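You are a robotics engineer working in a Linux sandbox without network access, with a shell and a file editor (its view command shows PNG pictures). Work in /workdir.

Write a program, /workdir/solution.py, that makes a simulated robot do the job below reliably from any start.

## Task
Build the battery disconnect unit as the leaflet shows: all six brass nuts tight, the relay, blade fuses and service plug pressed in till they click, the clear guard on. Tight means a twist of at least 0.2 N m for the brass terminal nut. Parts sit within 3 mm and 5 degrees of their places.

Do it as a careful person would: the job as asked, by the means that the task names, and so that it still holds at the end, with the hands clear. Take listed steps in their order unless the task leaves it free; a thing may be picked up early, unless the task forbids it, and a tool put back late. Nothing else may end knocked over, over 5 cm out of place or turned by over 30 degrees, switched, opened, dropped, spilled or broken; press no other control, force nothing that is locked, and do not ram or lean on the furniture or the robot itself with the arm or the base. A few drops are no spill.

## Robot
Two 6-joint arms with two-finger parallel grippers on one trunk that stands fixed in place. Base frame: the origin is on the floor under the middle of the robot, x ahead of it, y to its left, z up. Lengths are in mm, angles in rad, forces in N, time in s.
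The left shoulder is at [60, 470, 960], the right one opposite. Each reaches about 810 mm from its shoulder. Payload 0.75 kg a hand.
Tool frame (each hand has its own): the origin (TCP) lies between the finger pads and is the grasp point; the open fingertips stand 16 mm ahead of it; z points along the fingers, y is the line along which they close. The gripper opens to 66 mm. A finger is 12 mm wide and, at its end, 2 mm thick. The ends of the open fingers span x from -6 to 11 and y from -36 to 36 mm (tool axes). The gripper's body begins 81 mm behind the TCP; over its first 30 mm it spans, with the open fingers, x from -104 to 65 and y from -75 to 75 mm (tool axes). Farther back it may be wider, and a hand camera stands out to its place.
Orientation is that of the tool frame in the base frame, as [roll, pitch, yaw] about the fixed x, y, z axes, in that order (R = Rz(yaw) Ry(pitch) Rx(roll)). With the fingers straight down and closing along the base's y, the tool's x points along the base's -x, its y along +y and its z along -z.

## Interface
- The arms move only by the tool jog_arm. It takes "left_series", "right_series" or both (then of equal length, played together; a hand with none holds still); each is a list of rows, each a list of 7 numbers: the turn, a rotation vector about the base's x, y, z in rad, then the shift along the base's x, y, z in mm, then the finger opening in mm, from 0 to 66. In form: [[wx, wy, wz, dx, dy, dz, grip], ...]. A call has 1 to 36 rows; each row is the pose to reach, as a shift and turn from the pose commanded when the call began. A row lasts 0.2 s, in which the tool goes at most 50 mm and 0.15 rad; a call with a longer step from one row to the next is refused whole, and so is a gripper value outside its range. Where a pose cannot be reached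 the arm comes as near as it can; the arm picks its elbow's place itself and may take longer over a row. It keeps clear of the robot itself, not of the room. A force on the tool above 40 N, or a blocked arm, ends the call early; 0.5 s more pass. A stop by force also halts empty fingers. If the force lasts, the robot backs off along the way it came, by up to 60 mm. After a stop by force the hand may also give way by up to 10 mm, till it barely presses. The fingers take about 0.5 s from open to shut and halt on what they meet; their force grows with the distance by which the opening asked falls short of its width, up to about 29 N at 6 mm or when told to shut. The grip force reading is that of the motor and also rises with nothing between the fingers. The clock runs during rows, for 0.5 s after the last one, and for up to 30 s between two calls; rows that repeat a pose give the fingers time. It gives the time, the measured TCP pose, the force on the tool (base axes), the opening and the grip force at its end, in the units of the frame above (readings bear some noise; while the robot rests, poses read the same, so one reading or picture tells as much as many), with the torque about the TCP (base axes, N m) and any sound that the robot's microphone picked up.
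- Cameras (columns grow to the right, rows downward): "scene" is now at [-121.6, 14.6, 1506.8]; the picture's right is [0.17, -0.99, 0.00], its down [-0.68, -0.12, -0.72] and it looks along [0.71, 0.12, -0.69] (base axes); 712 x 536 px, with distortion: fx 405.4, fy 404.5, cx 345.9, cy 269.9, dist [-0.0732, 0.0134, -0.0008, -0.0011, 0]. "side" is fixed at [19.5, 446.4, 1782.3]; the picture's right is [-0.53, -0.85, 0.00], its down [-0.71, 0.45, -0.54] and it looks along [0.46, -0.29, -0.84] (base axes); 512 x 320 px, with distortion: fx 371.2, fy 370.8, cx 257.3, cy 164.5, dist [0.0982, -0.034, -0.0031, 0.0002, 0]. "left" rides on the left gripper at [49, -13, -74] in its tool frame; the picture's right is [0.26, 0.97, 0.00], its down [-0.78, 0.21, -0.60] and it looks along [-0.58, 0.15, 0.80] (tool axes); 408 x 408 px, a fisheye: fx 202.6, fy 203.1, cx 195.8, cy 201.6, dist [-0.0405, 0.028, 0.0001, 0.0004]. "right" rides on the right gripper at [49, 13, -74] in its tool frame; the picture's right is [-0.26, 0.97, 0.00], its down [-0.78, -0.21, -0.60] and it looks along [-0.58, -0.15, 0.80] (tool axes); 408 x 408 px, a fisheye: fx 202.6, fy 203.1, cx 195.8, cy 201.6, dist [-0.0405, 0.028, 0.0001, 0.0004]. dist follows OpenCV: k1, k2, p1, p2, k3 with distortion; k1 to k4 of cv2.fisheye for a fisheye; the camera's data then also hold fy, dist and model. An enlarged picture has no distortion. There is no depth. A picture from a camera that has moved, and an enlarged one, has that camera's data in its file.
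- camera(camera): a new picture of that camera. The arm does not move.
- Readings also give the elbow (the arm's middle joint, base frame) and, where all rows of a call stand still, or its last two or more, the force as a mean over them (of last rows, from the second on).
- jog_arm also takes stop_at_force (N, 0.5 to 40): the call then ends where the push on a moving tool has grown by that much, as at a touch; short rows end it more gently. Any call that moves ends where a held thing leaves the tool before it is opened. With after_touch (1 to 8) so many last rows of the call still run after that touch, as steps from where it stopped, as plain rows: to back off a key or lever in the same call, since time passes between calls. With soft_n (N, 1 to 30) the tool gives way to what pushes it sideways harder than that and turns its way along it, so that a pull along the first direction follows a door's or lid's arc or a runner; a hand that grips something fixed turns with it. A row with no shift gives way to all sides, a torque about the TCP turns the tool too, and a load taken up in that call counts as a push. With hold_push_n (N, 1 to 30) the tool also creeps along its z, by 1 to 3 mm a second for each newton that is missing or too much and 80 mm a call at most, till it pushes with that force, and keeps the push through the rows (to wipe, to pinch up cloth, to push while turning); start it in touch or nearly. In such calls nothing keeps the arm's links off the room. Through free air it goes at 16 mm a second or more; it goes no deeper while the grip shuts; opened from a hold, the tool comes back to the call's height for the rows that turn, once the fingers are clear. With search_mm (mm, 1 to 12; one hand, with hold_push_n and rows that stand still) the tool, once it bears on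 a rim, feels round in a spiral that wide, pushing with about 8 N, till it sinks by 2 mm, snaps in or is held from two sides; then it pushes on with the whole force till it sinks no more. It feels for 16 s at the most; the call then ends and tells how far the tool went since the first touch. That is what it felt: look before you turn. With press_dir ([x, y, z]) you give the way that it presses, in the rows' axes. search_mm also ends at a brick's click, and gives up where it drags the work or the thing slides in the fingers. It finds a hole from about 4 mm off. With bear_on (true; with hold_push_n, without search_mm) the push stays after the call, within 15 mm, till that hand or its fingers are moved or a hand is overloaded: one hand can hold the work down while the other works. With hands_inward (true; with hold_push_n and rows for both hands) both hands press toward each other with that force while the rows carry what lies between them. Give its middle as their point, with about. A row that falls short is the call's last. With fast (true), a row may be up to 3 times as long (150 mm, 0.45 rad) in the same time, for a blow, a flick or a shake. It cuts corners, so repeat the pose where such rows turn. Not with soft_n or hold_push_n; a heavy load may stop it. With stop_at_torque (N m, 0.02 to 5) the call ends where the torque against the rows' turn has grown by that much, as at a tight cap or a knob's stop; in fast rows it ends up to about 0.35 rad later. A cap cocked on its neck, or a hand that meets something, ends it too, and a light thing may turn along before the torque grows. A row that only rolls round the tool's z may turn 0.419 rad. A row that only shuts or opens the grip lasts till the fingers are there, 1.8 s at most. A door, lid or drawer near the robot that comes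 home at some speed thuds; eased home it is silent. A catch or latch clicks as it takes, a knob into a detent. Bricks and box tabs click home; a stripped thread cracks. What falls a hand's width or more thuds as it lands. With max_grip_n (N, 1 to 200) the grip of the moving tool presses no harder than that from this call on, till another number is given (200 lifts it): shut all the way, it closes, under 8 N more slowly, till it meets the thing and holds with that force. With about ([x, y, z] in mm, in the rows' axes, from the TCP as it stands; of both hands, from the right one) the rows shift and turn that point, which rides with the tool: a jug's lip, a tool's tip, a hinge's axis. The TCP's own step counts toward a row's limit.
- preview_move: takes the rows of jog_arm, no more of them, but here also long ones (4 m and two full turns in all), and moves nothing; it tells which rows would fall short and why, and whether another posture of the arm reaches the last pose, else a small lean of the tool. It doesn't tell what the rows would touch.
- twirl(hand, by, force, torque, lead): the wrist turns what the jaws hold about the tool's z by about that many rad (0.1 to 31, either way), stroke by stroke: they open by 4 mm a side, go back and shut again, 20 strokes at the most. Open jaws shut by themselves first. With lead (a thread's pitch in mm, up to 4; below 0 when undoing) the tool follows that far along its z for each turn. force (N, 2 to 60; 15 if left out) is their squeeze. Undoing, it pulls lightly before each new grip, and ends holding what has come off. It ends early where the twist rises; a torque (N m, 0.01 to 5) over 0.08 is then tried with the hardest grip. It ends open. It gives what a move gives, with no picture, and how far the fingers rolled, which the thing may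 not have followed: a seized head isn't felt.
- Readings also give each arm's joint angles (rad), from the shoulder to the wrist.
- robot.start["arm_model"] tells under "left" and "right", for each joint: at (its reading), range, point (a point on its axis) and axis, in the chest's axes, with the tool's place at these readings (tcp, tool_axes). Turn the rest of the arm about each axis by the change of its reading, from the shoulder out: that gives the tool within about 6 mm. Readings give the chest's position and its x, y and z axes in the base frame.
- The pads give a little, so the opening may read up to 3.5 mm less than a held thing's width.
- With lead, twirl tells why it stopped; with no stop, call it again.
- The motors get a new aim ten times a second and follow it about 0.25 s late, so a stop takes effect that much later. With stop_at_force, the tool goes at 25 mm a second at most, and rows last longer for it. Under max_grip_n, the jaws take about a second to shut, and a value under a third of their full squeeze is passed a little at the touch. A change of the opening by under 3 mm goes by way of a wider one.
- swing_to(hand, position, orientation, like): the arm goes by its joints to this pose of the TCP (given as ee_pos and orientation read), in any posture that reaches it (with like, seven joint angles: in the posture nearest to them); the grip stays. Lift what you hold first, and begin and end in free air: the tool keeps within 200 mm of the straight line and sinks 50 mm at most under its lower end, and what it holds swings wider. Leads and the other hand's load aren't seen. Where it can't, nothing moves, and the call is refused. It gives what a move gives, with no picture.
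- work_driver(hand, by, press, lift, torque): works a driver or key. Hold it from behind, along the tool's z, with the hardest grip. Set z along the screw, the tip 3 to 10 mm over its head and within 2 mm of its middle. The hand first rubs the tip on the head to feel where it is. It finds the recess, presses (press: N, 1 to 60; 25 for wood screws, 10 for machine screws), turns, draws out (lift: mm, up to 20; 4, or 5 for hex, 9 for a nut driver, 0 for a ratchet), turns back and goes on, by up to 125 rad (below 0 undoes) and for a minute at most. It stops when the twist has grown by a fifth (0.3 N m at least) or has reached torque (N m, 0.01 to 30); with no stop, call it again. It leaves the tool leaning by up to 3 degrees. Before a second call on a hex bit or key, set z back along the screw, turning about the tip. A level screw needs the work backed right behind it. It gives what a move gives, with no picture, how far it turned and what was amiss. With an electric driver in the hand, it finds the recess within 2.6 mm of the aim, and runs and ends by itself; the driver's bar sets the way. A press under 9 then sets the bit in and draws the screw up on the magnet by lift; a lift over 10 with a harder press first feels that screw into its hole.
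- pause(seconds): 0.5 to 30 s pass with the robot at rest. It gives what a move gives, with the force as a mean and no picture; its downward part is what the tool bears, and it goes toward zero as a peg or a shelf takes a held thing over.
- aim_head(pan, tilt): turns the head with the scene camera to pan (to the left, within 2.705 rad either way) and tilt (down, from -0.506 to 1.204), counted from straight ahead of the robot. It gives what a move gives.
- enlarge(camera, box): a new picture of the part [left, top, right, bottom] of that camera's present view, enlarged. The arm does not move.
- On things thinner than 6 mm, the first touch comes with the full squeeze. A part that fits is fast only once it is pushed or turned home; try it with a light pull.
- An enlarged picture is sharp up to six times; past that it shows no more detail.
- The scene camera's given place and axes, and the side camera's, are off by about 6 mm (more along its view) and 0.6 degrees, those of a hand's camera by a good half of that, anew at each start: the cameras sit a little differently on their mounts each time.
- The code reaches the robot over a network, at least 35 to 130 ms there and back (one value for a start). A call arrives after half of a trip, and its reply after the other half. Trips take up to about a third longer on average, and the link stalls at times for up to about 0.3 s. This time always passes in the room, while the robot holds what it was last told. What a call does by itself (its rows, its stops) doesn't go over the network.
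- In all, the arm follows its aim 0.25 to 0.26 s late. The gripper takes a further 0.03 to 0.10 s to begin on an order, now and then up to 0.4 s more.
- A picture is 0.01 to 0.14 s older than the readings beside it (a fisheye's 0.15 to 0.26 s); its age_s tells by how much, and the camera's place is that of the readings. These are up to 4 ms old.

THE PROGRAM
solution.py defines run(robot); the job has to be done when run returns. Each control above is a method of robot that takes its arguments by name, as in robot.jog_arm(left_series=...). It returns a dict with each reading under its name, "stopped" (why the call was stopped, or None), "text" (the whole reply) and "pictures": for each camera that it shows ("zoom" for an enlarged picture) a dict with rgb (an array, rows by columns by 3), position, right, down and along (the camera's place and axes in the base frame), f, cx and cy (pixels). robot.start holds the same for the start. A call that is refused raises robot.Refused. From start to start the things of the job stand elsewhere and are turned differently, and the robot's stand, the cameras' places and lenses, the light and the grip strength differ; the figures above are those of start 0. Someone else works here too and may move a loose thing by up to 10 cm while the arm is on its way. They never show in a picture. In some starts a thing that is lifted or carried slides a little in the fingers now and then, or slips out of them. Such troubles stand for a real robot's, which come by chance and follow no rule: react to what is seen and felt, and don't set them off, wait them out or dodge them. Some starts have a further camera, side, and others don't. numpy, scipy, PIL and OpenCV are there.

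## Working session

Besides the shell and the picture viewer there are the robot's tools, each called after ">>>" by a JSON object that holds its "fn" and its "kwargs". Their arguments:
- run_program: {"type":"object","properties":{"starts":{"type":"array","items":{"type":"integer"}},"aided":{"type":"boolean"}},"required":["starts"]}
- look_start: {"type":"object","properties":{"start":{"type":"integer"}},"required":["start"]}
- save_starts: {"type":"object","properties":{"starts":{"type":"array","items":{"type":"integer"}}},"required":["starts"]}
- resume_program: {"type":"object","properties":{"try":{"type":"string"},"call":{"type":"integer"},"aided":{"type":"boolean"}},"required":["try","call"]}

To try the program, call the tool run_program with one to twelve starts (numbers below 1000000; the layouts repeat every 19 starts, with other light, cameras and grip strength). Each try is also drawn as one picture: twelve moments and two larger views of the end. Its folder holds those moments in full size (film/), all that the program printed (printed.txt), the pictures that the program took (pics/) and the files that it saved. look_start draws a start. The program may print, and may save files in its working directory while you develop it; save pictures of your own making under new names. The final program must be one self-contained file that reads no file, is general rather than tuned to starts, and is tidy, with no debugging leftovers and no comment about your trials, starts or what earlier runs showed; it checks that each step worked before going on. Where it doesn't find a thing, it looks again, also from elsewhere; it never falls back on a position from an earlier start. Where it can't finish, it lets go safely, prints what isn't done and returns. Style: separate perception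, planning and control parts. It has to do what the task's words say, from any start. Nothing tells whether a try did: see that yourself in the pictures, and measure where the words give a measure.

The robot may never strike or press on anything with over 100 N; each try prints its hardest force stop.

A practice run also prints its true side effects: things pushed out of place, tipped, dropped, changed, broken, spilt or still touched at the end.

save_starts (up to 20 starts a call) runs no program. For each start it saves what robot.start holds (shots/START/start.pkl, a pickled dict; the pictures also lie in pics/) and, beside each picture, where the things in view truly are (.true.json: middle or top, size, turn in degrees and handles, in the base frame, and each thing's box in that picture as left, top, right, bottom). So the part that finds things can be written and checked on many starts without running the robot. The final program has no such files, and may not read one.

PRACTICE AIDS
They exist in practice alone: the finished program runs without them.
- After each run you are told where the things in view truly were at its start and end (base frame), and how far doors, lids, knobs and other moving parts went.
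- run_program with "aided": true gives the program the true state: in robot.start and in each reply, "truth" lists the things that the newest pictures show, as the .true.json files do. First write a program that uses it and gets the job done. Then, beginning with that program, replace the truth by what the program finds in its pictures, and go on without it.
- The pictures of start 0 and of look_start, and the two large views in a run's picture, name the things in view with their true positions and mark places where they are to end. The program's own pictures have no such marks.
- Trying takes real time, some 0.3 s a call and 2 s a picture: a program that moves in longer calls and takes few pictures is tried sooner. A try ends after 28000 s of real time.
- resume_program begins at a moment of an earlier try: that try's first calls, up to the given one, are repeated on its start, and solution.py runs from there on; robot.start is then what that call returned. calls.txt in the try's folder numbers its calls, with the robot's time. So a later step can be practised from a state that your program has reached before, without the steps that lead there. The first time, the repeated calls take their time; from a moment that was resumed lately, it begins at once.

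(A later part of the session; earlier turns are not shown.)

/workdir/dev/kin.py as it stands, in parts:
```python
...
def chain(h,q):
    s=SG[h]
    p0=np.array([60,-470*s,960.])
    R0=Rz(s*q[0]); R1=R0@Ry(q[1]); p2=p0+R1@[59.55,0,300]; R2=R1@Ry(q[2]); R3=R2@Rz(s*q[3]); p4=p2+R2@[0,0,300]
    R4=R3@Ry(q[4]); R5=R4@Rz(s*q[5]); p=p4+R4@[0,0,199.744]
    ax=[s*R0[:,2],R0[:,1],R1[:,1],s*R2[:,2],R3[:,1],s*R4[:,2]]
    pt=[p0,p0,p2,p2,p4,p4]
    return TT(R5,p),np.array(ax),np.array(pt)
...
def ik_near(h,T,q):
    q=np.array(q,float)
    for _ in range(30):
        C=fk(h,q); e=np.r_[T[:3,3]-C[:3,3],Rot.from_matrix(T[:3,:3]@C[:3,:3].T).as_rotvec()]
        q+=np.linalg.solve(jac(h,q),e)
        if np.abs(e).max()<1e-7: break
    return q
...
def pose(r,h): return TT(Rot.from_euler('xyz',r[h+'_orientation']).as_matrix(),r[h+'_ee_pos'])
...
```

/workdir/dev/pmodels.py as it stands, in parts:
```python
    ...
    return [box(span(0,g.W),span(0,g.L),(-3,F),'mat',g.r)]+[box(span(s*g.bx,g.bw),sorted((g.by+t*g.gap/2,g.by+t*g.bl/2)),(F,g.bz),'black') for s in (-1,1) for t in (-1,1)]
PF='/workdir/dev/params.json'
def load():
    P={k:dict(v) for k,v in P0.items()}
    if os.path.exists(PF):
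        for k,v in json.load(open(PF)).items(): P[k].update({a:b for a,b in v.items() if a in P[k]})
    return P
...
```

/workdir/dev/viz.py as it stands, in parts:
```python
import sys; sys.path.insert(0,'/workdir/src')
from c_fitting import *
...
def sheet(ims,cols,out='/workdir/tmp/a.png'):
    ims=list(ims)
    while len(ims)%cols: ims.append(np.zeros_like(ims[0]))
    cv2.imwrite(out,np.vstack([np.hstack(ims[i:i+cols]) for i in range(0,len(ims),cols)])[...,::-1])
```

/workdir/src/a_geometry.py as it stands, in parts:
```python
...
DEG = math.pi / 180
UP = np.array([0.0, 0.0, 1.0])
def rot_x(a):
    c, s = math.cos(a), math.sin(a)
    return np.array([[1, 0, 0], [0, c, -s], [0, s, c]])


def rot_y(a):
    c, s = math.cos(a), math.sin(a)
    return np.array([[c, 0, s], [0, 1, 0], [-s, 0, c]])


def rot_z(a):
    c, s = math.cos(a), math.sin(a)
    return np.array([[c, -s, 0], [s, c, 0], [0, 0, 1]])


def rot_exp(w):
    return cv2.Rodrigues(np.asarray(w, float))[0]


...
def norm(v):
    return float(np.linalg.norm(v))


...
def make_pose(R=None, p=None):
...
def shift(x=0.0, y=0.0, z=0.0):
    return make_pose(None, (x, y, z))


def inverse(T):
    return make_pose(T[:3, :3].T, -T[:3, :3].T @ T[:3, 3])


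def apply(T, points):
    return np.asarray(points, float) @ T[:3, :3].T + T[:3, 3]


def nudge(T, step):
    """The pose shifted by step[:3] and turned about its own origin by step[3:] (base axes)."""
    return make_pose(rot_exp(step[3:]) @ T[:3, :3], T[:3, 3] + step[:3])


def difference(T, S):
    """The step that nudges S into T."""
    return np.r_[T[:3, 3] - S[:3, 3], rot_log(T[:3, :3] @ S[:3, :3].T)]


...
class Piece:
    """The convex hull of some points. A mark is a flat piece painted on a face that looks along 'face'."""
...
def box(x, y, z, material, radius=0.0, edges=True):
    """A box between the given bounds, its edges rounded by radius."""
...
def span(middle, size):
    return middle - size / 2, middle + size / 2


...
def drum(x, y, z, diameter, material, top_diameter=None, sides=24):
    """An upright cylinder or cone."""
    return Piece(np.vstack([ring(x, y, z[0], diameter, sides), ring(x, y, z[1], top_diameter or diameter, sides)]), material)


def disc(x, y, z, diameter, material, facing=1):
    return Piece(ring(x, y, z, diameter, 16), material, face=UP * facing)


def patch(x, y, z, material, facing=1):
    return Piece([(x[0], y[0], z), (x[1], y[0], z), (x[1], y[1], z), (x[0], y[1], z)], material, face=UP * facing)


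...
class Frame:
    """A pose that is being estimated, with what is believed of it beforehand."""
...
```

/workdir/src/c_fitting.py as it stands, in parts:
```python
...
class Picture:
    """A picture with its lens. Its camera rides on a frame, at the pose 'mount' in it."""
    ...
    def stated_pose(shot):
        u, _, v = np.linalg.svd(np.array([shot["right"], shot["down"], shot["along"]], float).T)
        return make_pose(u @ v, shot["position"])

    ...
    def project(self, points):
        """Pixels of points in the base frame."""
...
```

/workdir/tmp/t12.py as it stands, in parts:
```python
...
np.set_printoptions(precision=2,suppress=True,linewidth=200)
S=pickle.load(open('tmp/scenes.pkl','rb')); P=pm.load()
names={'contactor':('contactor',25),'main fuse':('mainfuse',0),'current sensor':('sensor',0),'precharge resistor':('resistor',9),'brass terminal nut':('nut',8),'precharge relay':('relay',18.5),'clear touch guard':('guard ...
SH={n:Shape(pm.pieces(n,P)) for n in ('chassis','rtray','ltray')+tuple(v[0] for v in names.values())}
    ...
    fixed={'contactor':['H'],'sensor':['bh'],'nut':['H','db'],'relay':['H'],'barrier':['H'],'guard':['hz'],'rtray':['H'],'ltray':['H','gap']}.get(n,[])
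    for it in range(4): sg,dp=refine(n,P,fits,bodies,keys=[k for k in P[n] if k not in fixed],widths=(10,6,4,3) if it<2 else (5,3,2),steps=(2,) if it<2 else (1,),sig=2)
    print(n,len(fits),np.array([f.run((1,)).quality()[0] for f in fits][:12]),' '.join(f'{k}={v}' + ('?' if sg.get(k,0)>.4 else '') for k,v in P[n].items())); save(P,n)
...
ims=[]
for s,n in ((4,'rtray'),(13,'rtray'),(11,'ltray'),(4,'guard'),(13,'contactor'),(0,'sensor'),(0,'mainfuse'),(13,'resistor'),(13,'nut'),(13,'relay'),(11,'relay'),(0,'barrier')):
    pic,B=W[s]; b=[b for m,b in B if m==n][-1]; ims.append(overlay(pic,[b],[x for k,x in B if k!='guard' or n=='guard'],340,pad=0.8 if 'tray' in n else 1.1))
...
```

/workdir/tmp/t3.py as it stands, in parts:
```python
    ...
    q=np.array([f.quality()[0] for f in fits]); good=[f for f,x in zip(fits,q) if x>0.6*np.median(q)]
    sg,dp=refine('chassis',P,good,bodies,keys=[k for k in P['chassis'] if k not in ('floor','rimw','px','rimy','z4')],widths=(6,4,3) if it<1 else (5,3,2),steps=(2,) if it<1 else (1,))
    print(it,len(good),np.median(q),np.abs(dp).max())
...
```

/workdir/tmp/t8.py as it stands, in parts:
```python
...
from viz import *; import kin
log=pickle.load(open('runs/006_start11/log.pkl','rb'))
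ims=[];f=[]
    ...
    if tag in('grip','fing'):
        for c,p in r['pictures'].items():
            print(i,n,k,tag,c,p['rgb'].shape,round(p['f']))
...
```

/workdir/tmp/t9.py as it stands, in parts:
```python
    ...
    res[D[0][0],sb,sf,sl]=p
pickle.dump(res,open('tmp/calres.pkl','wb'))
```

View /workdir/tmp/a.png

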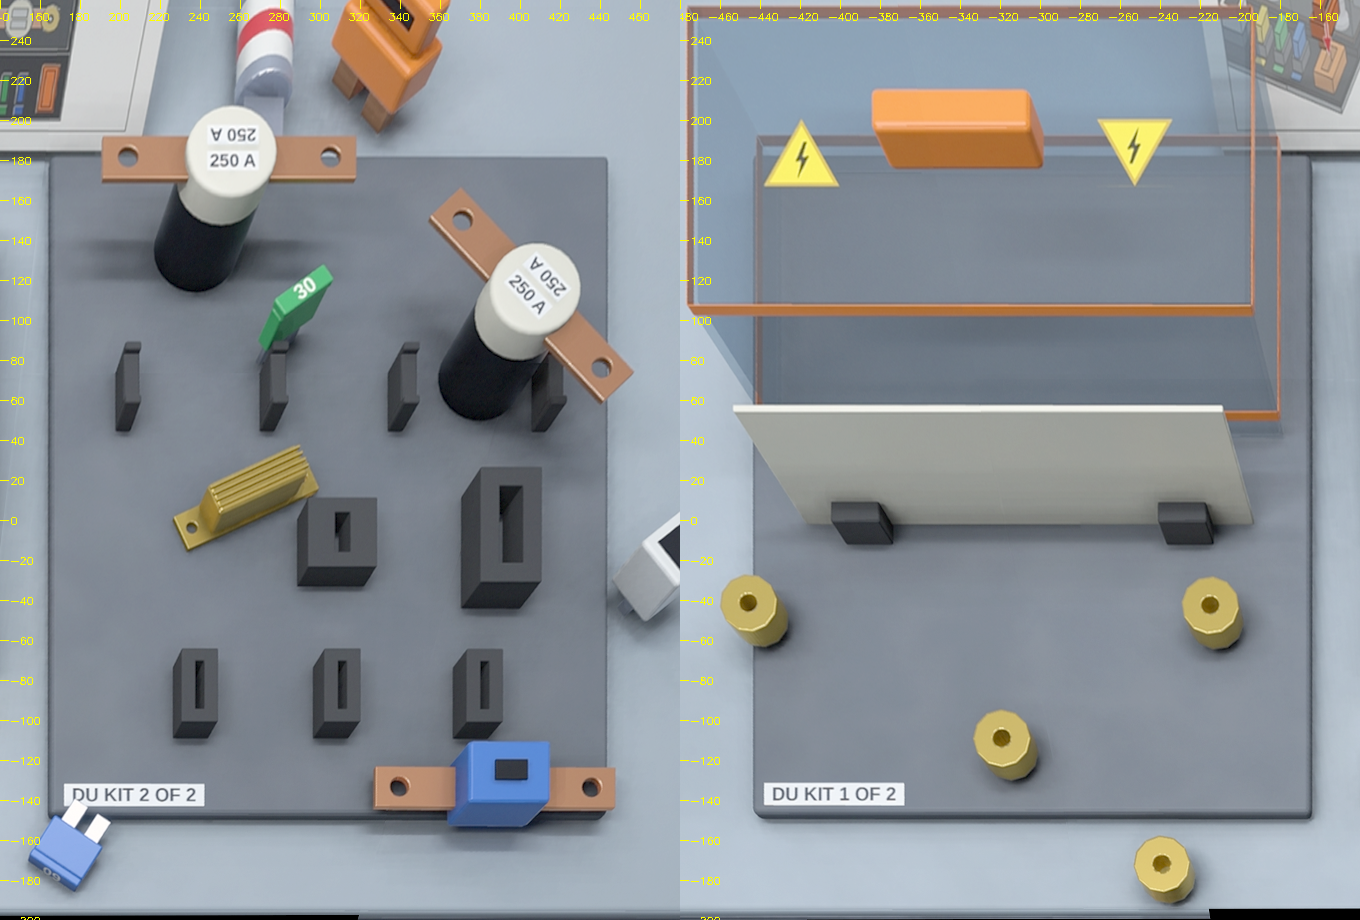

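```bash
cd /workdir; export OPENBLAS_NUM_THREADS=1; python3 - <<'E'
import json
A=json.load(open('dev/params.json'))
A['contactor'].update(th=3,z0=43,w=21); A['sensor'].update(th=3,w=21); A['mainfuse'].update(th=3,zb=0); A['resistor'].update(th=2); A['guard']=dict(L=258,W=136,H=76,hl=70,hw=14,hz=94,r=2.5,e=2.5,e2=2.5)
json.dump(A,open('dev/params.json','w'))
s=open('tmp/t12.py').read()
s=s.replace("if k not in fixed]","if k not in fixed+['th','e','e2']+['r']*(n=='guard')]").replace("(10,6,4,3) if it<2","(6,4,3) if it<1").replace("(11,'relay')","(0,'relay')").replace("steps=(2,) if it<2","steps=(2,) if it<1")
open('tmp/t12.py','w').write(s)
E
python3 tmp/t12.py
```

```text
rtray 6 [0.68 0.66 0.61 0.64 0.64 0.62] W=279.2 L=330.58 H=8 r=2.92 c0=32.02 c1=104.09 cy=40.68 cw=7.61 cl=29.36 cz=22.34 lug=4.59 lz=25.27 ry=-34.66 rs=33.78 rz=21.57 ox=79.99 ow=29.71 ol=55.65 oz=26.68 fp=70.04 fy=-109.72 fw=17.8 fl=35.64 fz=21.53
ltray 6 [0.63 0.65 0.65 0.56 0.62 0.61] W=278.17 L=329.16 H=8 r=1.7 bx=80.06 by=-19.53 bw=23.4 bl=23.16 bz=23.17 gap=4
contactor 10 [0.65 0.63 0.62 0.56 0.65 0.65 0.64 0.63 0.61 0.63] d=41.16 dt=41.46 zc=36.19 z0=44.28 th=3 L=118.57 w=18.97 hx=47.39 hd=9.26 H=50
sensor 5 [0.59 0.64 0.59 0.58 0.54] L=118.65 w=19.67 th=3 zb=-3.81 bl=39.28 bw=29.73 bh=22 hx=47.59 hd=9.52 ml=16.17 mw=10.52 r=2.03
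mainfuse 5 [0.62 0.68 0.6  0.7  0.61] zb=-0.28 L=118.42 w=19.57 th=3 hx=47.51 hd=9.64 d=25.65 dc=26.1 l0=5.36 l1=17.27 l2=25.76
resistor 5 [0.6  0.56 0.5  0.5  0.5 ] L=71.94 w=17.85 th=2 bl=47.72 bw=13.6 bh=17.38 hx=30.08 hd=5.78
nut 28 [0.69 0.66 0.66 0.68 0.65 0.61 0.59 0.64 0.65 0.69 0.65 0.65] d=27.78 zb=4.93 H=16 db=17 hd=8.65
relay 4 [0.74 0.71 0.75 0.66] s=27.6 zb=10.72 H=37 m=17.93 r=2.23 t=6.47? b0=1.57? b1=8.63
barrier 6 [0.69 0.66 0.64 0.65 0.65 0.67] L=223.44 t=2.97 H=64
guard 5 [0.34 0.24 0.34 0.34 0.35] L=256.79 W=138.77 H=66.66 hl=74.07 hw=6.35 hz=94 r=2.5 e=2.5 e2=2.5Traceback (most recent call last):
  File "/workdir/tmp/t12.py", line 26, in <module>
    pic,B=W[s]; b=[b for m,b in B if m==n][-1]; ims.append(overlay(pic,[b],[x for k,x in B if k!='guard' or n=='guard'],340,pad=0.8 if 'tray' in n else 1.1))
                  ~~~~~~~~~~~~~~~~~~~~~~~~^^^^
IndexError: list index out of range
```

View /workdir/tmp/a.png

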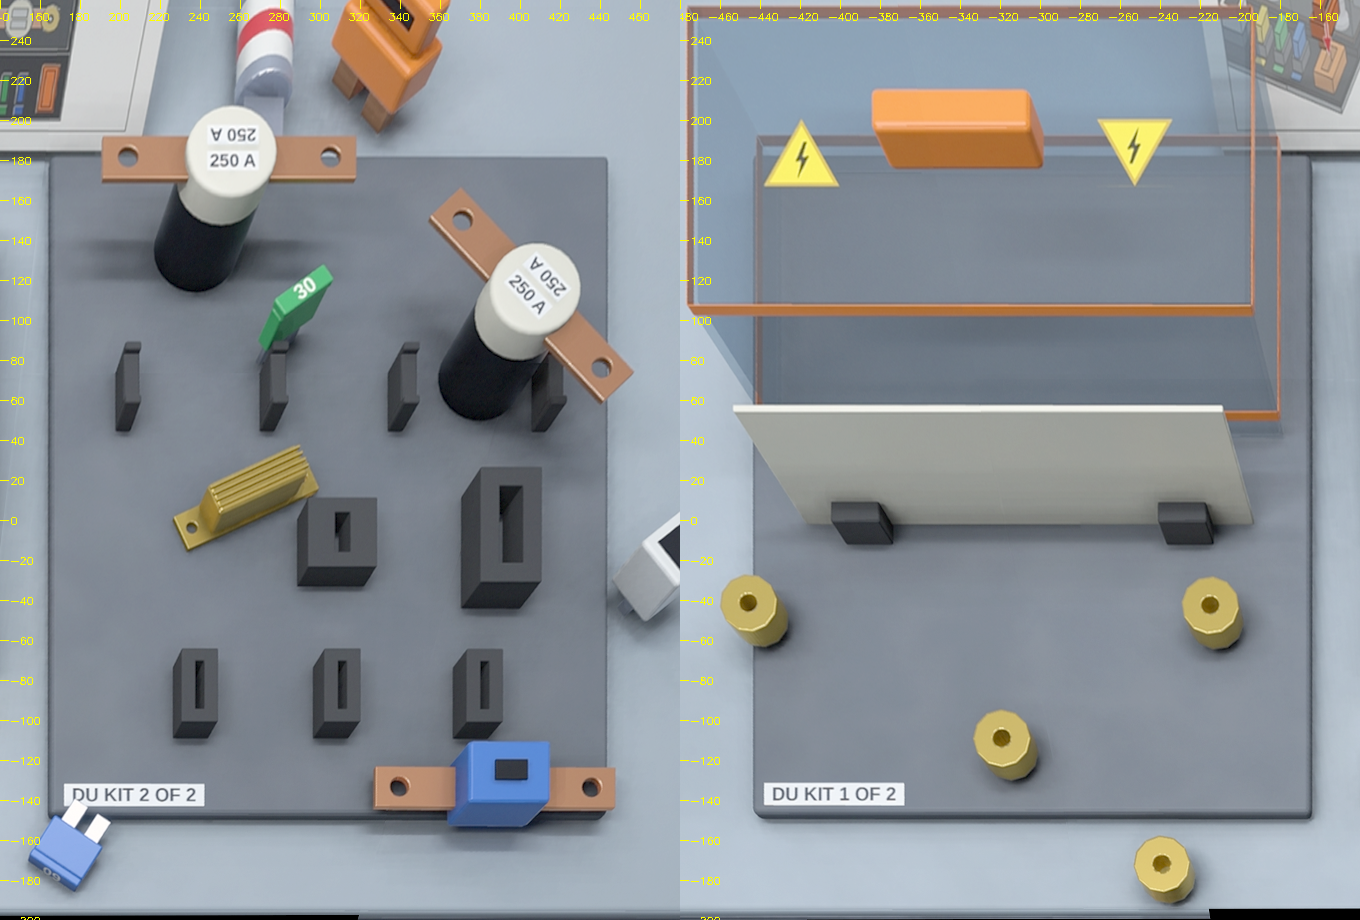

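```bash
cd /workdir; export OPENBLAS_NUM_THREADS=1; cat > tmp/t13.py <<'E'
import sys,pickle; sys.path[:0]=['/workdir/dev','/workdir/src']
from viz import *; import kin
log=pickle.load(open('runs/006_start11/log.pkl','rb'))
p=pickle.load(open('tmp/calres.pkl','rb'))[11,5,1e-5,1e-3]
z,Tcam,th,Tc=pickle.load(open('tmp/scenes.pkl','rb'))[11]
Wd=shift(500,0,740)@nudge(np.eye(4),p[54:])@shift(-500,0,-740)
def tool(h,r):
    a=p[:27] if h=='left' else p[27:54]; q=kin.ik_near(h,kin.pose(r,h),kin.q6(r,h))
    T,ax,pt=kin.chain(h,q+a[:6]); return inverse(Wd)@shift(*pt[0])@nudge(np.eye(4),a[12:18])@shift(*-pt[0])@T,a[6:12]
def rect(pic,T,f,u0,u1,v0,v1,k,g=0.5,d=10):
    U,V=np.meshgrid(np.arange(u0,u1,1/k),np.arange(v0,v1,1/k)); uv=pic.project(apply(T,np.stack(f(U,V),-1)))
    im=(255*(cv2.remap(pic.rgb,uv.astype(np.float32),None,cv2.INTER_CUBIC)/255.)**g).astype(np.uint8); o=im.copy()
    for x in range(u0,u1,d):
        cv2.line(o,(int((x-u0)*k),0),(int((x-u0)*k),2000),(255,255,0) if x else (255,0,0))
    for y in range(v0,v1,d):
        cv2.line(o,(0,int((y-v0)*k)),(2000,int((y-v0)*k)),(255,255,0) if y else (255,0,0))
    im=cv2.addWeighted(im,.75,o,.25,0)
    for x in range(u0,u1,2*d): cv2.putText(im,str(x),(int((x-u0)*k)-10,12),0,0.38,(255,0,0))
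    for y in range(v0,v1,2*d): cv2.putText(im,str(y),(1,int((y-v0)*k)+4),0,0.38,(255,0,0))
    return cv2.copyMakeBorder(im,0,480-im.shape[0],0,460-im.shape[1],0)
ims=[]
for i,f in ((105,lambda U,V:(0*U,U,V)),(108,lambda U,V:(U,0*U,V)),(112,lambda U,V:(U,0*U,V))):
    n,k,r,t=log[i]; T,m=tool('left',t[2]); s=r['pictures']['zoom']; pic=Picture(s,Frame(Tcam@inverse(Picture.stated_pose(z))@Picture.stated_pose(s)))
    eye=apply(inverse(T),pic.pose[:3,3]); print(i,eye.round(),t[2]['left_gripper_width'])
    if i==105: ims.append(rect(pic,T,f,-100,100,-160,40,2.3))
    else: ims.append(rect(pic,T,lambda U,V:(U,0*U+np.sign(eye[1])*33,V),-60,60,-100,20,3.8))
for i,h in ((95,'left'),(202,'right'),(205,'right')):
    n,k,r,t=log[i]; T,m=tool(h,t[2]); s=r['pictures'][h]; M=nudge(inverse(kin.pose(t[2],h))@Picture.stated_pose(s),m); w=t[2][h+'_gripper_width']
    ims.append(rect(Picture(s,Frame(M)),np.eye(4),lambda U,V:(U,0*U+w/2*(1 if h=='left' else -1),V),-60,60,-100,20,3.8))
sheet(ims,3)
E
python3 tmp/t13.py && echo ok
```

```text
105 [ 536. -100. -449.] 40.0
108 [ -97. -549. -435.] 40.0
112 [  89.  540. -448.] 40.0
ok
```

```bash
cd /workdir; export OPENBLAS_NUM_THREADS=1; sed -i 's/np.sign(eye\[1\])\*33/np.sign(eye[1])*20/' tmp/t13.py; python3 tmp/t13.py >/dev/null && echo ok
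```

```text
ok
```

View /workdir/tmp/a.png

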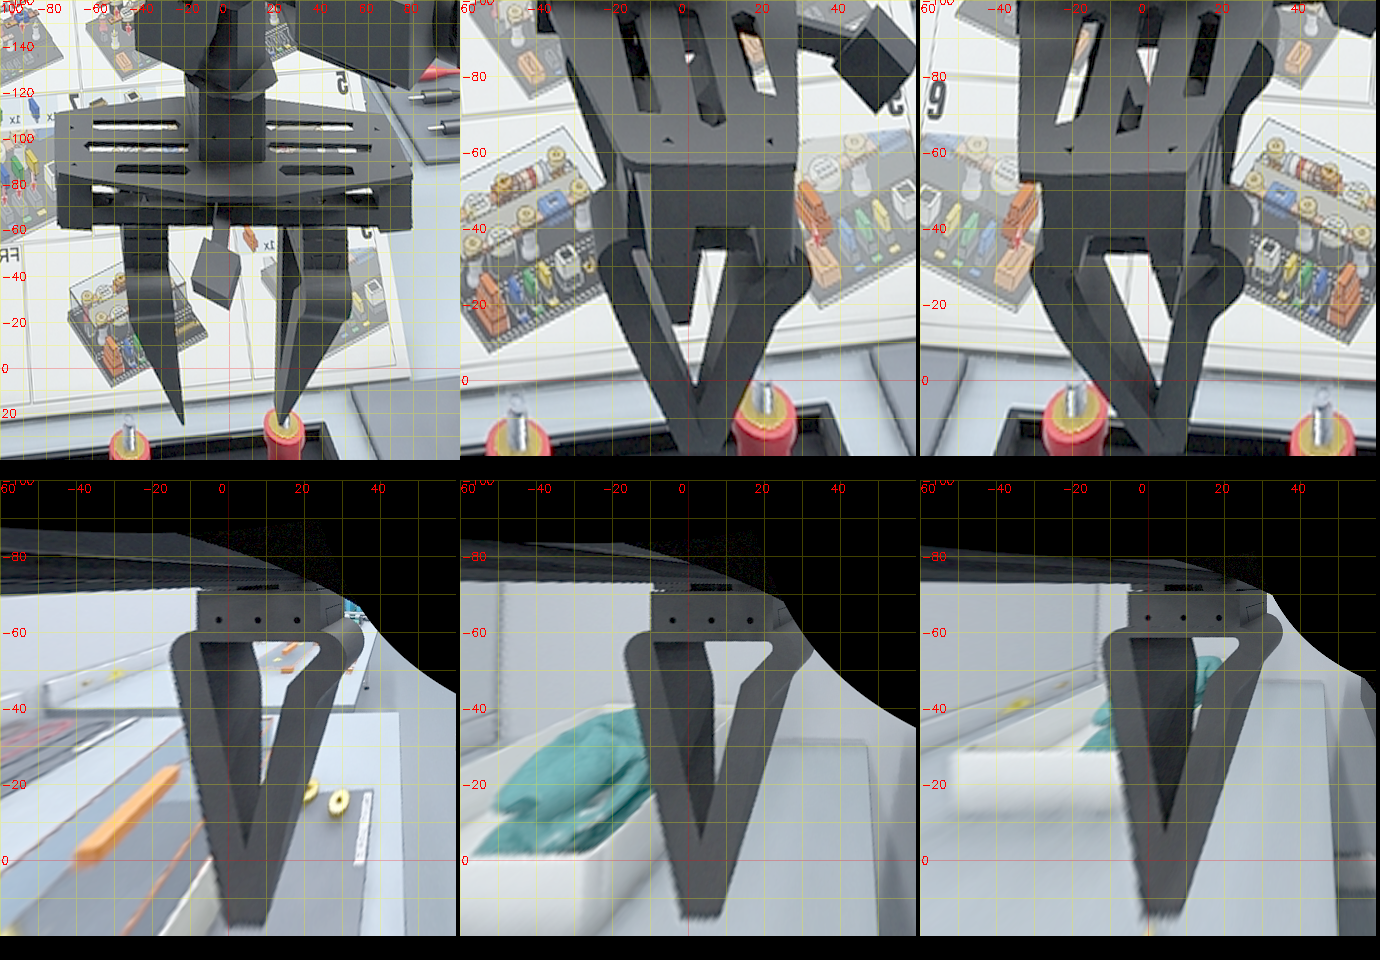

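```bash
cd /workdir
cat > src/b_kinematics.py <<'E'
from a_geometry import *  # build: drop

# ----------------------------------------------------------------------------
# Kinematics
# ----------------------------------------------------------------------------

SIDES = ("left", "right")
UPPER_ARM, ELBOW_OFFSET, FOREARM, WRIST_TO_TOOL = 300.0, 59.55, 300.0, 199.75
JOINT_RANGE = np.array([[-3.05, 3.05], [-1.81, 1.2217], [0.035, 3.1], [-3.05, 3.05], [-1.83, 2.199], [-3.054, 3.054]])


class Chain:
    """An arm's six joints: waist, shoulder, elbow, forearm roll, wrist pitch, wrist roll."""

    def __init__(self, side):
        self.sign = 1 if side == "right" else -1
        self.shoulder = np.array([60.0, -470.0 * self.sign, 960.0])

    def links(self, q):
        """The poses of the upper arm (at the shoulder), the forearm (at the wrist) and the tool."""
        upper = rot_z(self.sign * q[0]) @ rot_y(q[1])
        fore = upper @ rot_y(q[2]) @ rot_z(self.sign * q[3])
        tool = fore @ rot_y(q[4]) @ rot_z(self.sign * q[5])
        wrist = self.shoulder + upper @ (ELBOW_OFFSET, 0, UPPER_ARM) + FOREARM * fore[:, 2]
        return make_pose(upper, self.shoulder), make_pose(fore, wrist), make_pose(tool, wrist + WRIST_TO_TOOL * tool[:, 2])

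    def pose(self, q):
        return self.links(q)[2]

    def jacobian(self, q):
        upper, fore, tool = self.links(q)
        elbow, wrist = apply(upper, (ELBOW_OFFSET, 0, UPPER_ARM)), fore[:3, 3]
        axes = np.array([self.sign * UP, upper[:3, 1], upper[:3, 1], self.sign * fore[:3, 2], fore[:3, 1], self.sign * tool[:3, 2]])
        pivots = np.array([self.shoulder, self.shoulder, elbow, wrist, wrist, wrist])
        return np.vstack([np.cross(axes, tool[:3, 3] - pivots).T, axes.T])

    def solve(self, poses):
        """The joint angles (elbow up, wrist bent forward) for one pose or an array of poses."""
        R = poses[..., :3, :3]
        x, y, z = np.moveaxis(poses[..., :3, 3] - WRIST_TO_TOOL * R[..., 2] - self.shoulder, -1, 0)
        waist, out = np.arctan2(y, x), np.hypot(x, y)
        upper, kink = math.hypot(UPPER_ARM, ELBOW_OFFSET), math.atan2(ELBOW_OFFSET, UPPER_ARM)
        reach = np.clip(np.hypot(out, z), 50.0, upper + FOREARM)
        bend = np.arccos(np.clip((reach ** 2 - upper ** 2 - FOREARM ** 2) / (2 * upper * FOREARM), -1, 1))
        shoulder = np.arctan2(out, z) - np.arctan2(FOREARM * np.sin(bend), upper + FOREARM * np.cos(bend)) - kink
        slope = (shoulder + bend + kink)[..., None]
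        outward = np.cos(waist)[..., None] * R[..., 0, :] + np.sin(waist)[..., None] * R[..., 1, :]
        across = np.cos(waist)[..., None] * R[..., 1, :] - np.sin(waist)[..., None] * R[..., 0, :]
        under = np.cos(slope) * outward - np.sin(slope) * R[..., 2, :]
        along = np.sin(slope) * outward + np.cos(slope) * R[..., 2, :]
        return np.stack([self.sign * waist, shoulder, bend + kink, self.sign * np.arctan2(across[..., 2], under[..., 2]),
                         np.arccos(np.clip(along[..., 2], -1, 1)), self.sign * np.arctan2(along[..., 1], -along[..., 0])], -1)


def joint_slack(q):
    """How far (rad) postures are from the joints' limits, a stretched elbow and a straight wrist; below 0 they are of no use."""
    low = np.array([-2.0, -1.2, 0.42, -2.2, 0.22, JOINT_RANGE[5, 0] + 0.03])
    high = np.array([2.0, JOINT_RANGE[1, 1] - 0.025, 2.7, 2.2, JOINT_RANGE[4, 1] - 0.04, JOINT_RANGE[5, 1] - 0.03])
    return np.minimum(q - low, high - q).min(-1)


def tool_axes(tilt, heading, yaw):
    """A tool that points down, its x along yaw, then is tilted so that the fingers point toward heading."""
    return rot_exp(tilt * np.array([math.sin(heading), -math.cos(heading), 0])) @ rot_z(yaw) @ rot_x(math.pi)


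class Calibration:
    """What the readings of one arm leave out: offsets of its joints, of its foot and of its camera on the hand."""

    SPREAD = np.r_[np.array([1.2, 0.6, 0.5, 2.5, 1.5, 3.0]) * DEG, [8.0] * 3, [0.7 * DEG] * 3, [2.0] * 3, [0.3 * DEG] * 3]
    SCATTER = np.r_[[0.3] * 3, [0.07 * DEG] * 3]

    def __init__(self, chain, camera):
        """camera: the camera's stated pose in the tool frame."""
        self.chain, self.camera = chain, camera
        self.offsets = np.zeros(18)
        self.covariance = np.diag(self.SPREAD ** 2)
        self.sightings = []

    def foot(self, offsets=None):
        step = (self.offsets if offsets is None else offsets)[6:12]
        return nudge(shift(*self.chain.shoulder), step) @ shift(*-self.chain.shoulder)

    def links(self, q):
        foot = self.foot()
        return [foot @ link for link in self.chain.links(q + self.offsets[:6])]

    def pose(self, q):
        """Where the tool truly is at the joint readings q."""
        return self.links(q)[2]

    def solve(self, poses):
        """The joint readings at which the tool truly is at these poses."""
        return self.chain.solve(inverse(self.foot()) @ poses) - self.offsets[:6]

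    def mount(self):
        """The camera's true pose in the tool frame."""
        return nudge(self.camera, self.offsets[12:])

    def _eye(self, q, offsets):
        return self.foot(offsets) @ self.chain.pose(q + offsets[:6]) @ nudge(self.camera, offsets[12:])

    def _slopes(self, q):
        eye = self._eye(q, self.offsets)
        steps = np.diag(self.SPREAD * 1e-3)
        return eye, np.array([difference(self._eye(q, self.offsets + step), eye) for step in steps]).T / np.diag(steps)

    def doubt(self, q):
        """The covariance of the camera's pose at the joint readings q."""
        J = self._slopes(q)[1]
        return J @ self.covariance @ J.T + np.diag(self.SCATTER ** 2)

    def learn(self, q, eye, covariance):
        """Takes in that the camera was seen to be at the pose eye. Sightings that disagree with the rest count little."""
        self.sightings.append((q, eye, np.linalg.inv(covariance + np.diag(self.SCATTER ** 2))))
        for doubting in (False, False, True, True, True):
            H = np.diag(1 / self.SPREAD ** 2)
            b = -H @ self.offsets
            for angles, seen, weight in self.sightings:
                expected, J = self._slopes(angles)
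                miss = difference(seen, expected)
                weight = weight / (1 + doubting * (miss @ weight @ miss) / 15)
                H, b = H + J.T @ weight @ J, b + J.T @ weight @ miss
            self.covariance = np.linalg.inv(H)
            self.offsets = self.offsets + self.covariance @ b

    def misses(self):
        return np.array([difference(seen, self._eye(q, self.offsets)) for q, seen, _ in self.sightings])
E
cat > src/d_models.py <<'E'
from a_geometry import *  # build: drop

# ----------------------------------------------------------------------------
# The things of the job, as the leaflet shows them
# ----------------------------------------------------------------------------
# The chassis' frame: x to the right, y to the back, z up from the bench.

FLOOR = 16.0                        # the top of the chassis' plate
POST_X, POST_Y = (-95.0, 0.0, 95.0), (0.0, 72.0)
POST_TOP, STUD_TOP = (62.2, 59.2, 59.2), (75.2, 75.2, 72.2)
BAR = 3.0                           # the thickness of a terminal bar
SOCKET_Y = -75.0
FUSE_X = {"yellow": 14.0, "green": 40.0, "blue": 66.0}
MAT = 8.0                           # the thickness of a kit's mat


def chassis_pieces():
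    pieces = [box(span(0, 256.5), span(0, 209.5), (-3.8, 11), "steel"), box(span(0, 267.6), span(0, 217.6), (11, FLOOR), "black", 1.5)]
    pieces += [box(span(0, 267.6), y, (13, 25.8), "black", 1.5) for y in ((-37, -32), (103.8, 108.8))]
    pieces += [box(span(x, 5), (-37, 108.8), (13, 25.8), "black", 1.5) for x in (-131.3, 131.3)]
    for y, colour in zip(POST_Y, ("white", "red")):
        for x, top, stud in zip(POST_X, POST_TOP, STUD_TOP):
            pieces += [drum(x, y, (FLOOR, 25.9), 24.3, colour), drum(x, y, (25.9, 31.3), 24.3, colour, 19.5),
                       drum(x, y, (31.3, top - 13.7), 19.5, colour), drum(x, y, (top - 13.7, top - 7.2), 19.5, colour, 24.3),
                       drum(x, y, (top - 7.2, top), 24.3, colour), disc(x, y, top, 17.7, "brass"),
                       drum(x, y, (top, stud), 6.8, "steel", sides=16)]
    pieces += [box(span(x, 15.4), span(36, 13.4), (FLOOR, 41.6), "slate") for x in (-112.1, 112.1)]
    pieces += [box(span(-26, 29.5), span(SOCKET_Y, 29.5), (FLOOR, 31.5), "slate"), patch(span(-26, 7.2), span(SOCKET_Y, 19.1), 31.5, "hole")]
    for colour, x in FUSE_X.items():
        pieces += [box(span(x, 13.7), span(SOCKET_Y, 32.5), (FLOOR, 31.5), "slate"), patch(span(x, 4.1), span(SOCKET_Y, 23.2), 31.5, "hole"),
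                   patch(span(x, 14), span(-99, 10), FLOOR, colour)]
    pieces += [box(span(108, 27.9), span(SOCKET_Y, 51.9), (FLOOR, 35.5), "orange"), patch(span(108, 11), span(SOCKET_Y, 37), 35.5, "hole")]
    return pieces + [drum(x, SOCKET_Y, (FLOOR, 26.4), 2.6, "steel", sides=8) for x in (-122.1, -62.1)]


def left_tray_pieces():
    holders = [box(span(x, 23.4), span(y, 9.6), (MAT, 23.2), "black") for x in (-80, 80) for y in (-26.3, -12.7)]
    return [box(span(0, 278.5), span(0, 329.5), (-3, MAT), "mat", 2.0)] + holders


def right_tray_pieces():
    pieces = [box(span(0, 279), span(0, 330.3), (-3, MAT), "mat", 2.6)]
    for x in (-104, -32, 32, 104):
        pieces += [box(span(x, 7.6), span(40.7, 29.4), (MAT, 22.3), "black")]
        pieces += [box(span(x, 7.6), span(y, 4.6), (22.3, 25.3), "black") for y in (28.3, 53.1)]
    pieces += [box(span(0, 33.8), span(-34.7, 33.8), (MAT, 21.6), "black"), box(span(80, 29.7), span(-34.7, 55.7), (MAT, 26.7), "black")]
    return pieces + [box(span(x, 17.8), span(-109.7, 35.7), (MAT, 21.6), "black") for x in (-70, 0, 70)]


def drilled_bar(length, width, z, material, pitch=95.0, bore=9.5):
    holes = [disc(x, 0, level, bore, "hole", facing) for x in span(0, pitch) for level, facing in zip(z, (-1, 1))]
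    return [box(span(0, length), span(0, width), z, material)] + holes


def contactor_pieces():
    return [drum(0, 0, (0, 36.2), 41.3, "black"), drum(0, 0, (36.2, 50), 41.5, "cream")] + drilled_bar(118.7, 19.5, (44, 47), "copper")


def sensor_pieces():
    pieces = [box(span(0, 39.4), span(0, 29.8), span(0, 22), "blue", 2.0), patch(span(0, 16.1), span(0, 10.4), 11, "black")]
    return pieces + drilled_bar(118.7, 19.7, span(-3.8, BAR), "copper")


def main_fuse_pieces():
    rings = (((-25.8, -17.3), 26.1, "steel"), ((-17.3, -5.4), 25.6, "white"), ((-5.4, 5.4), 25.8, "red"),
             ((5.4, 17.3), 25.6, "white"), ((17.3, 25.8), 26.1, "steel"))
    return [drum(0, 0, *r).moved(rot_y(math.pi / 2)) for r in rings] + drilled_bar(118.6, 19.7, span(0, BAR), "steel")


def nut_pieces():
    return [drum(0, 0, (5, 16), 27.7, "brass", sides=12), drum(0, 0, (0, 5), 17, "steel"), disc(0, 0, 16, 8.6, "hole"), disc(0, 0, 0, 8.6, "hole", -1)]


def resistor_pieces():
    return [box(span(0, 47.8), span(0, 13.7), (2, 17.4), "brass")] + drilled_bar(72, 17.9, (0, 2), "brass", 60.0, 5.8)


def blades(thickness, inner, outer, length, material):
    return [box(span(0, thickness), y, (0, length), material) for y in ((-outer, -inner), (inner, outer))]


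def relay_pieces():
    pieces = [box(span(0, 27.7), span(0, 27.7), (10.8, 37), "white", 2.2), patch(span(0, 18), span(0, 18), 37, "black")]
    return pieces + blades(6, 1.5, 8.7, 10.8, "steel")


def blade_fuse_pieces(colour):
    pieces = [box(span(0, 8), span(0, 28), (12, 30), colour), box(span(0, 9), span(0, 29), (30, 34), colour)]
    return pieces + blades(3, 2.5, 11, 12, "steel")


def plug_pieces():
    pieces = [box(span(0, 24), span(0, 52), (16, 36), "orange", 2.5), box(span(0, 14), span(0, 44), (33, 56), "orange", 2.5)]
    slots = [Piece([(x, y, z) for y, z in ((-13, 41), (13, 41), (13, 48), (-13, 48))], "black", face=(np.sign(x), 0, 0)) for x in span(0, 14)]
    return pieces + slots + blades(9, 3, 18, 16, "copper")


def barrier_pieces():
    return [box(span(0, 223.7), span(0, 3), (0, 64), "cream")]


def guard_pieces():
    pieces = [box(span(0, 74), span(0, 14), (72, 94), "orange", 2.5)]
    for z in ((0, 2.5), (71.5, 74)):
        pieces += [box(span(0, 257), span(y, 2.5), z, "orange") for y in span(0, 134)]
        pieces += [box(span(x, 2.5), span(0, 136.5), z, "orange") for x in span(0, 254.5)]
    return pieces


def finger_pieces(opening, grow=0.0):
    """The two fingers in the tool frame. Their inner faces meet at the tips and part toward the hand."""
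    sections = ((16, -2.5, 8.5, 0, 1.5), (-40, -23, 23, 6.3, 27), (-53, -27, 31, 7.8, 28), (-60, -25, 31, 8, 28), (-74, -18, 23, 8, 28))
    pieces = []
    for side in (-1, 1):
        for pair in zip(sections, sections[1:]):
            corners = [(x, side * (opening / 2 + y), z + grow * (z > 0)) for z, x0, x1, y0, y1 in pair
                       for x in (x0 - grow, x1 + grow) for y in (y0 - grow, y1 + grow)]
            pieces.append(Piece(corners, "finger", edges=False))
    return pieces


def palm_pieces(side):
    """The rest of the hand: the rail, the wrist, the big camera on its bracket and, last, the small camera."""
    boxes = (((-34, 34), (-76, 76), (-98, -76)), ((-32, 32), (-30, 30), (-215, -98)), ((-104, -30), (-23, 23), (-130, -81)),
             ((32, 66), span(13 if side == "right" else -13, 26), (-98, -66)))
    return [box(*bounds, "finger", edges=False) for bounds in boxes]


def forearm_pieces():
    return [box((-35, 35), (-45, 45), (-320, 30), "finger", edges=False)]


def upper_arm_pieces():
    return [box((-35, 35), (-45, 45), (0, 320), "finger", edges=False), box((0, 95), (-45, 45), (265, 335), "finger", edges=False)]
E
cat > src/g_control.py <<'E'
from b_kinematics import *  # build: drop
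from c_fitting import *  # build: drop
from d_models import *  # build: drop

# ----------------------------------------------------------------------------
# Control: moving a soft arm to where it truly is wanted
# ----------------------------------------------------------------------------

WIDEST = 66.0
MOST_ROWS = 36


class Trouble(Exception):
    """A step did not go as planned."""


class Link:
    """The calls to the robot, and its latest readings."""

    def __init__(self, robot):
        self.robot, self.readings = robot, robot.start

    def call(self, name, **arguments):
        try:
            reply = getattr(self.robot, name)(**arguments)
        except self.robot.Refused as refusal:
            raise Trouble(f"the robot refused {name}: {refusal}") from None
        if "left_ee_pos" in reply:
            self.readings = reply
        return reply

    def shot(self, camera, bounds=None):
        if bounds is None:
            return self.call("camera", camera=camera)["pictures"][camera]
        return self.call("enlarge", camera=camera, box=[int(round(b)) for b in bounds])["pictures"]["zoom"]

    def tool(self, side):
        R = Rotation.from_euler("xyz", self.readings[side + "_orientation"]).as_matrix()
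        return make_pose(R, self.readings[side + "_ee_pos"])


class Arm:
    """One arm. A joint rests short of its command by its friction and load, so commands lead the joints' way by that much."""

    LEADS = 1e-3 * np.array([[-3, -43, -14, -2, -3, -3], [3, -5, 4, 3, 3, 3]])      # after going down, after going up
    STIFFNESS = 1e3 * np.array([43.0, 265.0, 227.0, 10.0, 37.0, 10.4])             # N mm for each rad

    def __init__(self, link, side):
        self.link, self.side, self.chain = link, side, Chain(side)
        camera = inverse(link.tool(side)) @ Picture.stated_pose(link.robot.start["pictures"][side])
        self.model = Calibration(self.chain, camera)
        self.leads = self.LEADS.copy()
        self.command = None
        self.way = np.ones(6, int)
        self.opening = WIDEST

    def joints(self):
        return self.chain.solve(self.link.tool(self.side))

    def pose(self):
        return self.model.pose(self.joints())

    def width(self):
        return self.link.readings[self.side + "_gripper_width"]

    def force(self):
        return np.array(self.link.readings[self.side + "_ft_force"])

    def lead(self):
        return self.leads[self.way, np.arange(6)]

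    def resync(self):
        """Makes the commanded pose known, as it is neither at the start nor after a stop."""
        self.command = self.joints() + self.leads.mean(0)
        T = self.chain.pose(self.command)
        self.link.call("swing_to", hand=self.side, position=T[:3, 3].tolist(),
                       orientation=Rotation.from_matrix(T[:3, :3]).as_euler("xyz").tolist())

    def send(self, commands, openings=None, **options):
        """Commands these joint angles, a row each; a step that is too long for a row is cut up."""
        openings = [self.opening] * len(commands) if openings is None else openings
        steps, last = [], self.command
        for command, opening in zip(commands, openings):
            command = np.clip(command, JOINT_RANGE[:, 0] + 0.005, JOINT_RANGE[:, 1] - 0.005)
            step = self.chain.jacobian((last + command) / 2) @ (command - last)
            count = int(max(norm(step[:3]) / 44, norm(step[3:]) / 0.138)) + 1
            steps += [(last + (command - last) * (k + 1) / count, float(np.clip(opening, 0, WIDEST))) for k in range(count)]
            last = command
        for first in range(0, len(steps), MOST_ROWS):
            origin, batch = self.chain.pose(self.command), steps[first:first + MOST_ROWS]
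            rows = [np.roll(difference(self.chain.pose(q), origin), 3).tolist() + [opening] for q, opening in batch]
            reply = self.link.call("jog_arm", **{self.side + "_series": rows}, **options)
            self.command, self.opening = batch[-1]
            if reply["stopped"]:
                self.resync()
                return reply["stopped"]
        return None

    def commands_for(self, targets, start=None):
        """The commands under which the joints pass through these angles."""
        commands, farthest = [], self.joints() if start is None else start.copy()
        for target in targets:
            moves = np.where(self.way == 1, target > farthest, target < farthest) | (np.abs(target - farthest) > 0.0015)
            self.way = np.where(moves, target > farthest, self.way)
            farthest = np.where(moves, target, farthest)
            commands.append(target + self.lead())
        return commands

    def follow(self, targets, openings=None, **options):
        stop = self.send(self.commands_for(targets), openings, **options)
        if stop:
            raise Trouble(f"the {self.side} arm was stopped: {stop}")

    def paced(self, waypoints, speed):
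        """Joint angles, one set for each row, along waypoints at up to speed (mm/s), with a soft start and end."""
        points = np.array([self.joints()] + list(waypoints))
        steps = [self.chain.jacobian((a + b) / 2) @ (b - a) for a, b in zip(points, points[1:])]
        way = np.r_[0, np.cumsum([max(norm(s[:3]), 300 * norm(s[3:]), 1e-6) for s in steps])]
        count = int(way[-1] / (0.2 * speed)) + 2
        pace = np.minimum(1, np.minimum(np.arange(count) + 1, np.arange(count)[::-1] + 1) / 2)
        at = np.cumsum(pace) / pace.sum() * way[-1]
        return list(np.array([np.interp(at, way, column) for column in points.T]).T)

    def glide(self, waypoints, speed=190.0, opening=None):
        """Goes through joint waypoints."""
        targets = self.paced(waypoints, speed)
        self.follow(targets + targets[-1:], None if opening is None else [opening] * (len(targets) + 1))

    def line(self, *poses):
        """Joint waypoints along straight lines from where the tool is through poses."""
        waypoints, last = [], self.pose()
        for T in poses:
            step = difference(T, last)
            count = int(max(norm(step[:3]) / 5, norm(step[3:]) / 0.05)) + 1
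            waypoints += [nudge(last, step * (k + 1) / count) for k in range(count)]
            last = T
        return list(self.model.solve(np.array(waypoints)))

    def settle(self, T, within=0.8, tries=5):
        """In free air, corrects by the readings till the tool lies at T. Gives what it then misses by (mm)."""
        goal, before = self.model.solve(T), None
        for attempt in range(tries + 1):
            q = self.joints()
            miss = difference(T, self.model.pose(q))
            size = max(norm(miss[:3] * (1, 1, 0.5)), 60 * norm(miss[3:]))
            moved = np.ones(6, bool) if before is None else (q - before) * (2 * self.way - 1) > 0.0007
            wanted = np.zeros(6, bool) if before is None else (goal - q) * (2 * self.way - 1) > 0.001
            change = np.where(moved, 0.6 * (self.command - q - self.lead()), np.where(wanted, 0.8 * (goal - q), 0))
            self.leads[self.way, np.arange(6)] += np.clip(change, -0.01, 0.01)
            self.leads = np.clip(self.leads, self.LEADS - 0.02, self.LEADS + 0.02)
            if size < within or attempt == tries:
                return size
            before = q
            self.follow([goal, goal])

    def grip(self, opening, **options):
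        """Moves only the fingers."""
        self.send([self.command] * 2, [opening] * 2, **options)
E
cat > dev/rig.py <<'E'
"""helpers for experiments with the real modules"""
import sys,pickle,time,os
sys.path[:0]=['/workdir/dev','/workdir/src','/workdir/tmp']
from g_control import *
from viz import overlay,label,sheet
np.set_printoptions(precision=2,suppress=True,linewidth=200)
K=np.r_[1,1,1,57.3,57.3,57.3]
def things(r):
    t=r['truth']; return t['things'] if isinstance(t,dict) else t
E
cat > solution.py <<'E'
import sys; sys.path.insert(0,'/workdir/dev')
from rig import *
def run(robot):
    link=Link(robot); rng=np.random.default_rng(1); out=[]
    arms=[Arm(link,s) for s in SIDES]
    for a in arms:
        t=link.readings['clock']; a.resync(); s=a.chain.sign
        a.glide(a.line(make_pose(a.pose()[:3,:3],[270,-610*s,1020])))
    for a in arms:
        s=a.chain.sign
        for k in range(8):
            while True:
                T=make_pose(tool_axes(rng.uniform(0,0.8),0.7*s+rng.uniform(-.6,.6),rng.uniform(-3,3)),[rng.uniform(350,560),-s*rng.uniform(-30,200),rng.uniform(900,920)])
                if joint_slack(a.model.solve(T))>0.1 and joint_slack(a.model.solve(shift(0,0,-40)@T))>0.05: break
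            a.glide([a.model.solve(T)]); rec=[difference(T,a.pose())]
            for dz,v in ((-32,40),(-40,15),(0,60)):
                G=shift(0,0,dz)@T; a.glide(a.line(G),v); rec.append(difference(G,a.pose()))
                if dz==-32:
                    t=link.readings['clock']; a.settle(G); rec.append(difference(G,a.pose())); dt=link.readings['clock']-t
                    a.link.call('pause',seconds=2); rec.append(difference(G,a.pose()))
            out.append(rec); print(round(dt,1),end=' ')
        print(a.leads*1000)
        a.glide([a.model.solve(make_pose(tool_axes(0,0,np.pi),[270,-610*s,1020]))])
    out=np.array(out)*K
    for i,n in enumerate(('travel','down32','settled','paused','down8','up')): print(n,out[:,i].mean(0),out[:,i].std(0))
E
```

```text
(no output)
```

>>> {"fn": "run_program", "kwargs": {"starts": [13]}}

```text
start 13: the program ran to its end; ended at 259 s after 133 calls; force stops 0; side effects: none; picture: runs/009_start13/film.png
truly, at the start (base frame, mm): disconnect unit chassis middle [503.0, -25.0, 778.0], turned -90.0 degrees; contactor middle [603.0, -262.0, 773.0], turned -90.0 degrees; contactor middle [539.0, -404.0, 773.0], turned 43.0 degrees; main fuse middle [700.0, -295.0, 753.0], turned -2.0 degrees; current sensor middle [331.0, -408.0, 759.0], turned -90.0 degrees; barrier plate middle [469.0, 280.0, 780.0], turned -90.0 degrees; precharge resistor middle [476.0, -287.0, 757.0], turned 115.0 degrees; clear touch guard middle [576.0, 280.0, 795.0], turned -90.0 degrees; brass terminal nut middle [339.0, 96.0, 748.0], turned -48.0 degrees; brass terminal nut middle [293.0, 212.0, 748.0], turned -55.0 degrees; brass terminal nut middle [350.0, 288.0, 756.0], turned -149.0 degrees; brass terminal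 nut middle [415.0, 186.0, 756.0], turned 174.0 degrees; brass terminal nut middle [317.0, -26.0, 748.0], turned 122.0 degrees; brass terminal nut middle [416.0, 412.0, 756.0], turned -22.0 degrees; precharge relay middle [435.0, -487.0, 758.0], turned -141.0 degrees; yellow blade fuse middle [367.0, -135.0, 744.0], turned 158.0 degrees
truly, at the end (base frame, mm): disconnect unit chassis middle [503.0, -25.0, 778.0], turned -90.0 degrees; contactor middle [603.0, -262.0, 773.0], turned -90.0 degrees; contactor middle [539.0, -404.0, 773.0], turned 43.0 degrees; main fuse middle [700.0, -295.0, 753.0], turned -2.0 degrees; current sensor middle [331.0, -408.0, 759.0], turned -90.0 degrees; barrier plate middle [469.0, 280.0, 780.0], turned -90.0 degrees; precharge resistor middle [476.0, -287.0, 757.0], turned 115.0 degrees; clear touch guard middle [576.0, 280.0, 795.0], turned -90.0 degrees; brass terminal nut middle [339.0, 96.0, 748.0], turned -48.0 degrees; brass terminal nut middle [293.0, 212.0, 748.0], turned -55.0 degrees; brass terminal nut middle [350.0, 288.0, 756.0], turned -149.0 degrees; brass terminal nut middle [415.0, 186.0, 756.0], turned 174.0 degrees; brass terminal nut middle [317.0, -26.0, 748.0], turned 122.0 degrees; brass terminal nut middle [416.0, 412.0, 756.0], turned -22.0 degrees; precharge relay middle [435.0, -487.0, 758.0], turned -141.0 degrees; yellow blade fuse middle [367.0, -135.0, 744.0], turned 158.0 degrees
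4.0 4.9 2.0 1.9 4.9 0.0 5.0 4.9 [[ -3.   -49.47 -10.3   -1.86  -5.68  -7.03]
 [  1.09  -8.58  -0.79   6.23  -1.02   4.12]]
2.0 0.0 0.0 1.9 1.0 4.0 4.9 5.0 [[ -0.79 -48.66 -11.25  -1.27  -9.81  -0.91]
 [  2.23  -9.57   9.53  -0.15   2.12   6.38]]
travel [ 0.05 -0.36  0.29 -0.07 -0.03  0.05] [1.02 0.8  2.25 0.25 0.29 0.24]
down32 [ 0.67 -0.23  0.55 -0.07 -0.16 -0.02] [1.1  1.03 1.64 0.23 0.2  0.28]
settled [-0.13 -0.1  -0.08 -0.04 -0.03  0.  ] [0.6  0.46 1.29 0.16 0.17 0.21]
paused [-0.34 -0.   -0.52 -0.02  0.04 -0.02] [0.83 0.66 1.65 0.2  0.21 0.21]
down8 [ 0.1  -0.33  1.14 -0.07 -0.08  0.04] [0.95 0.99 2.47 0.33 0.22 0.18]
up [ 0.11 -0.36 -0.14 -0.15  0.02 -0.07] [0.74 0.98 1.51 0.26 0.29 0.21]
```

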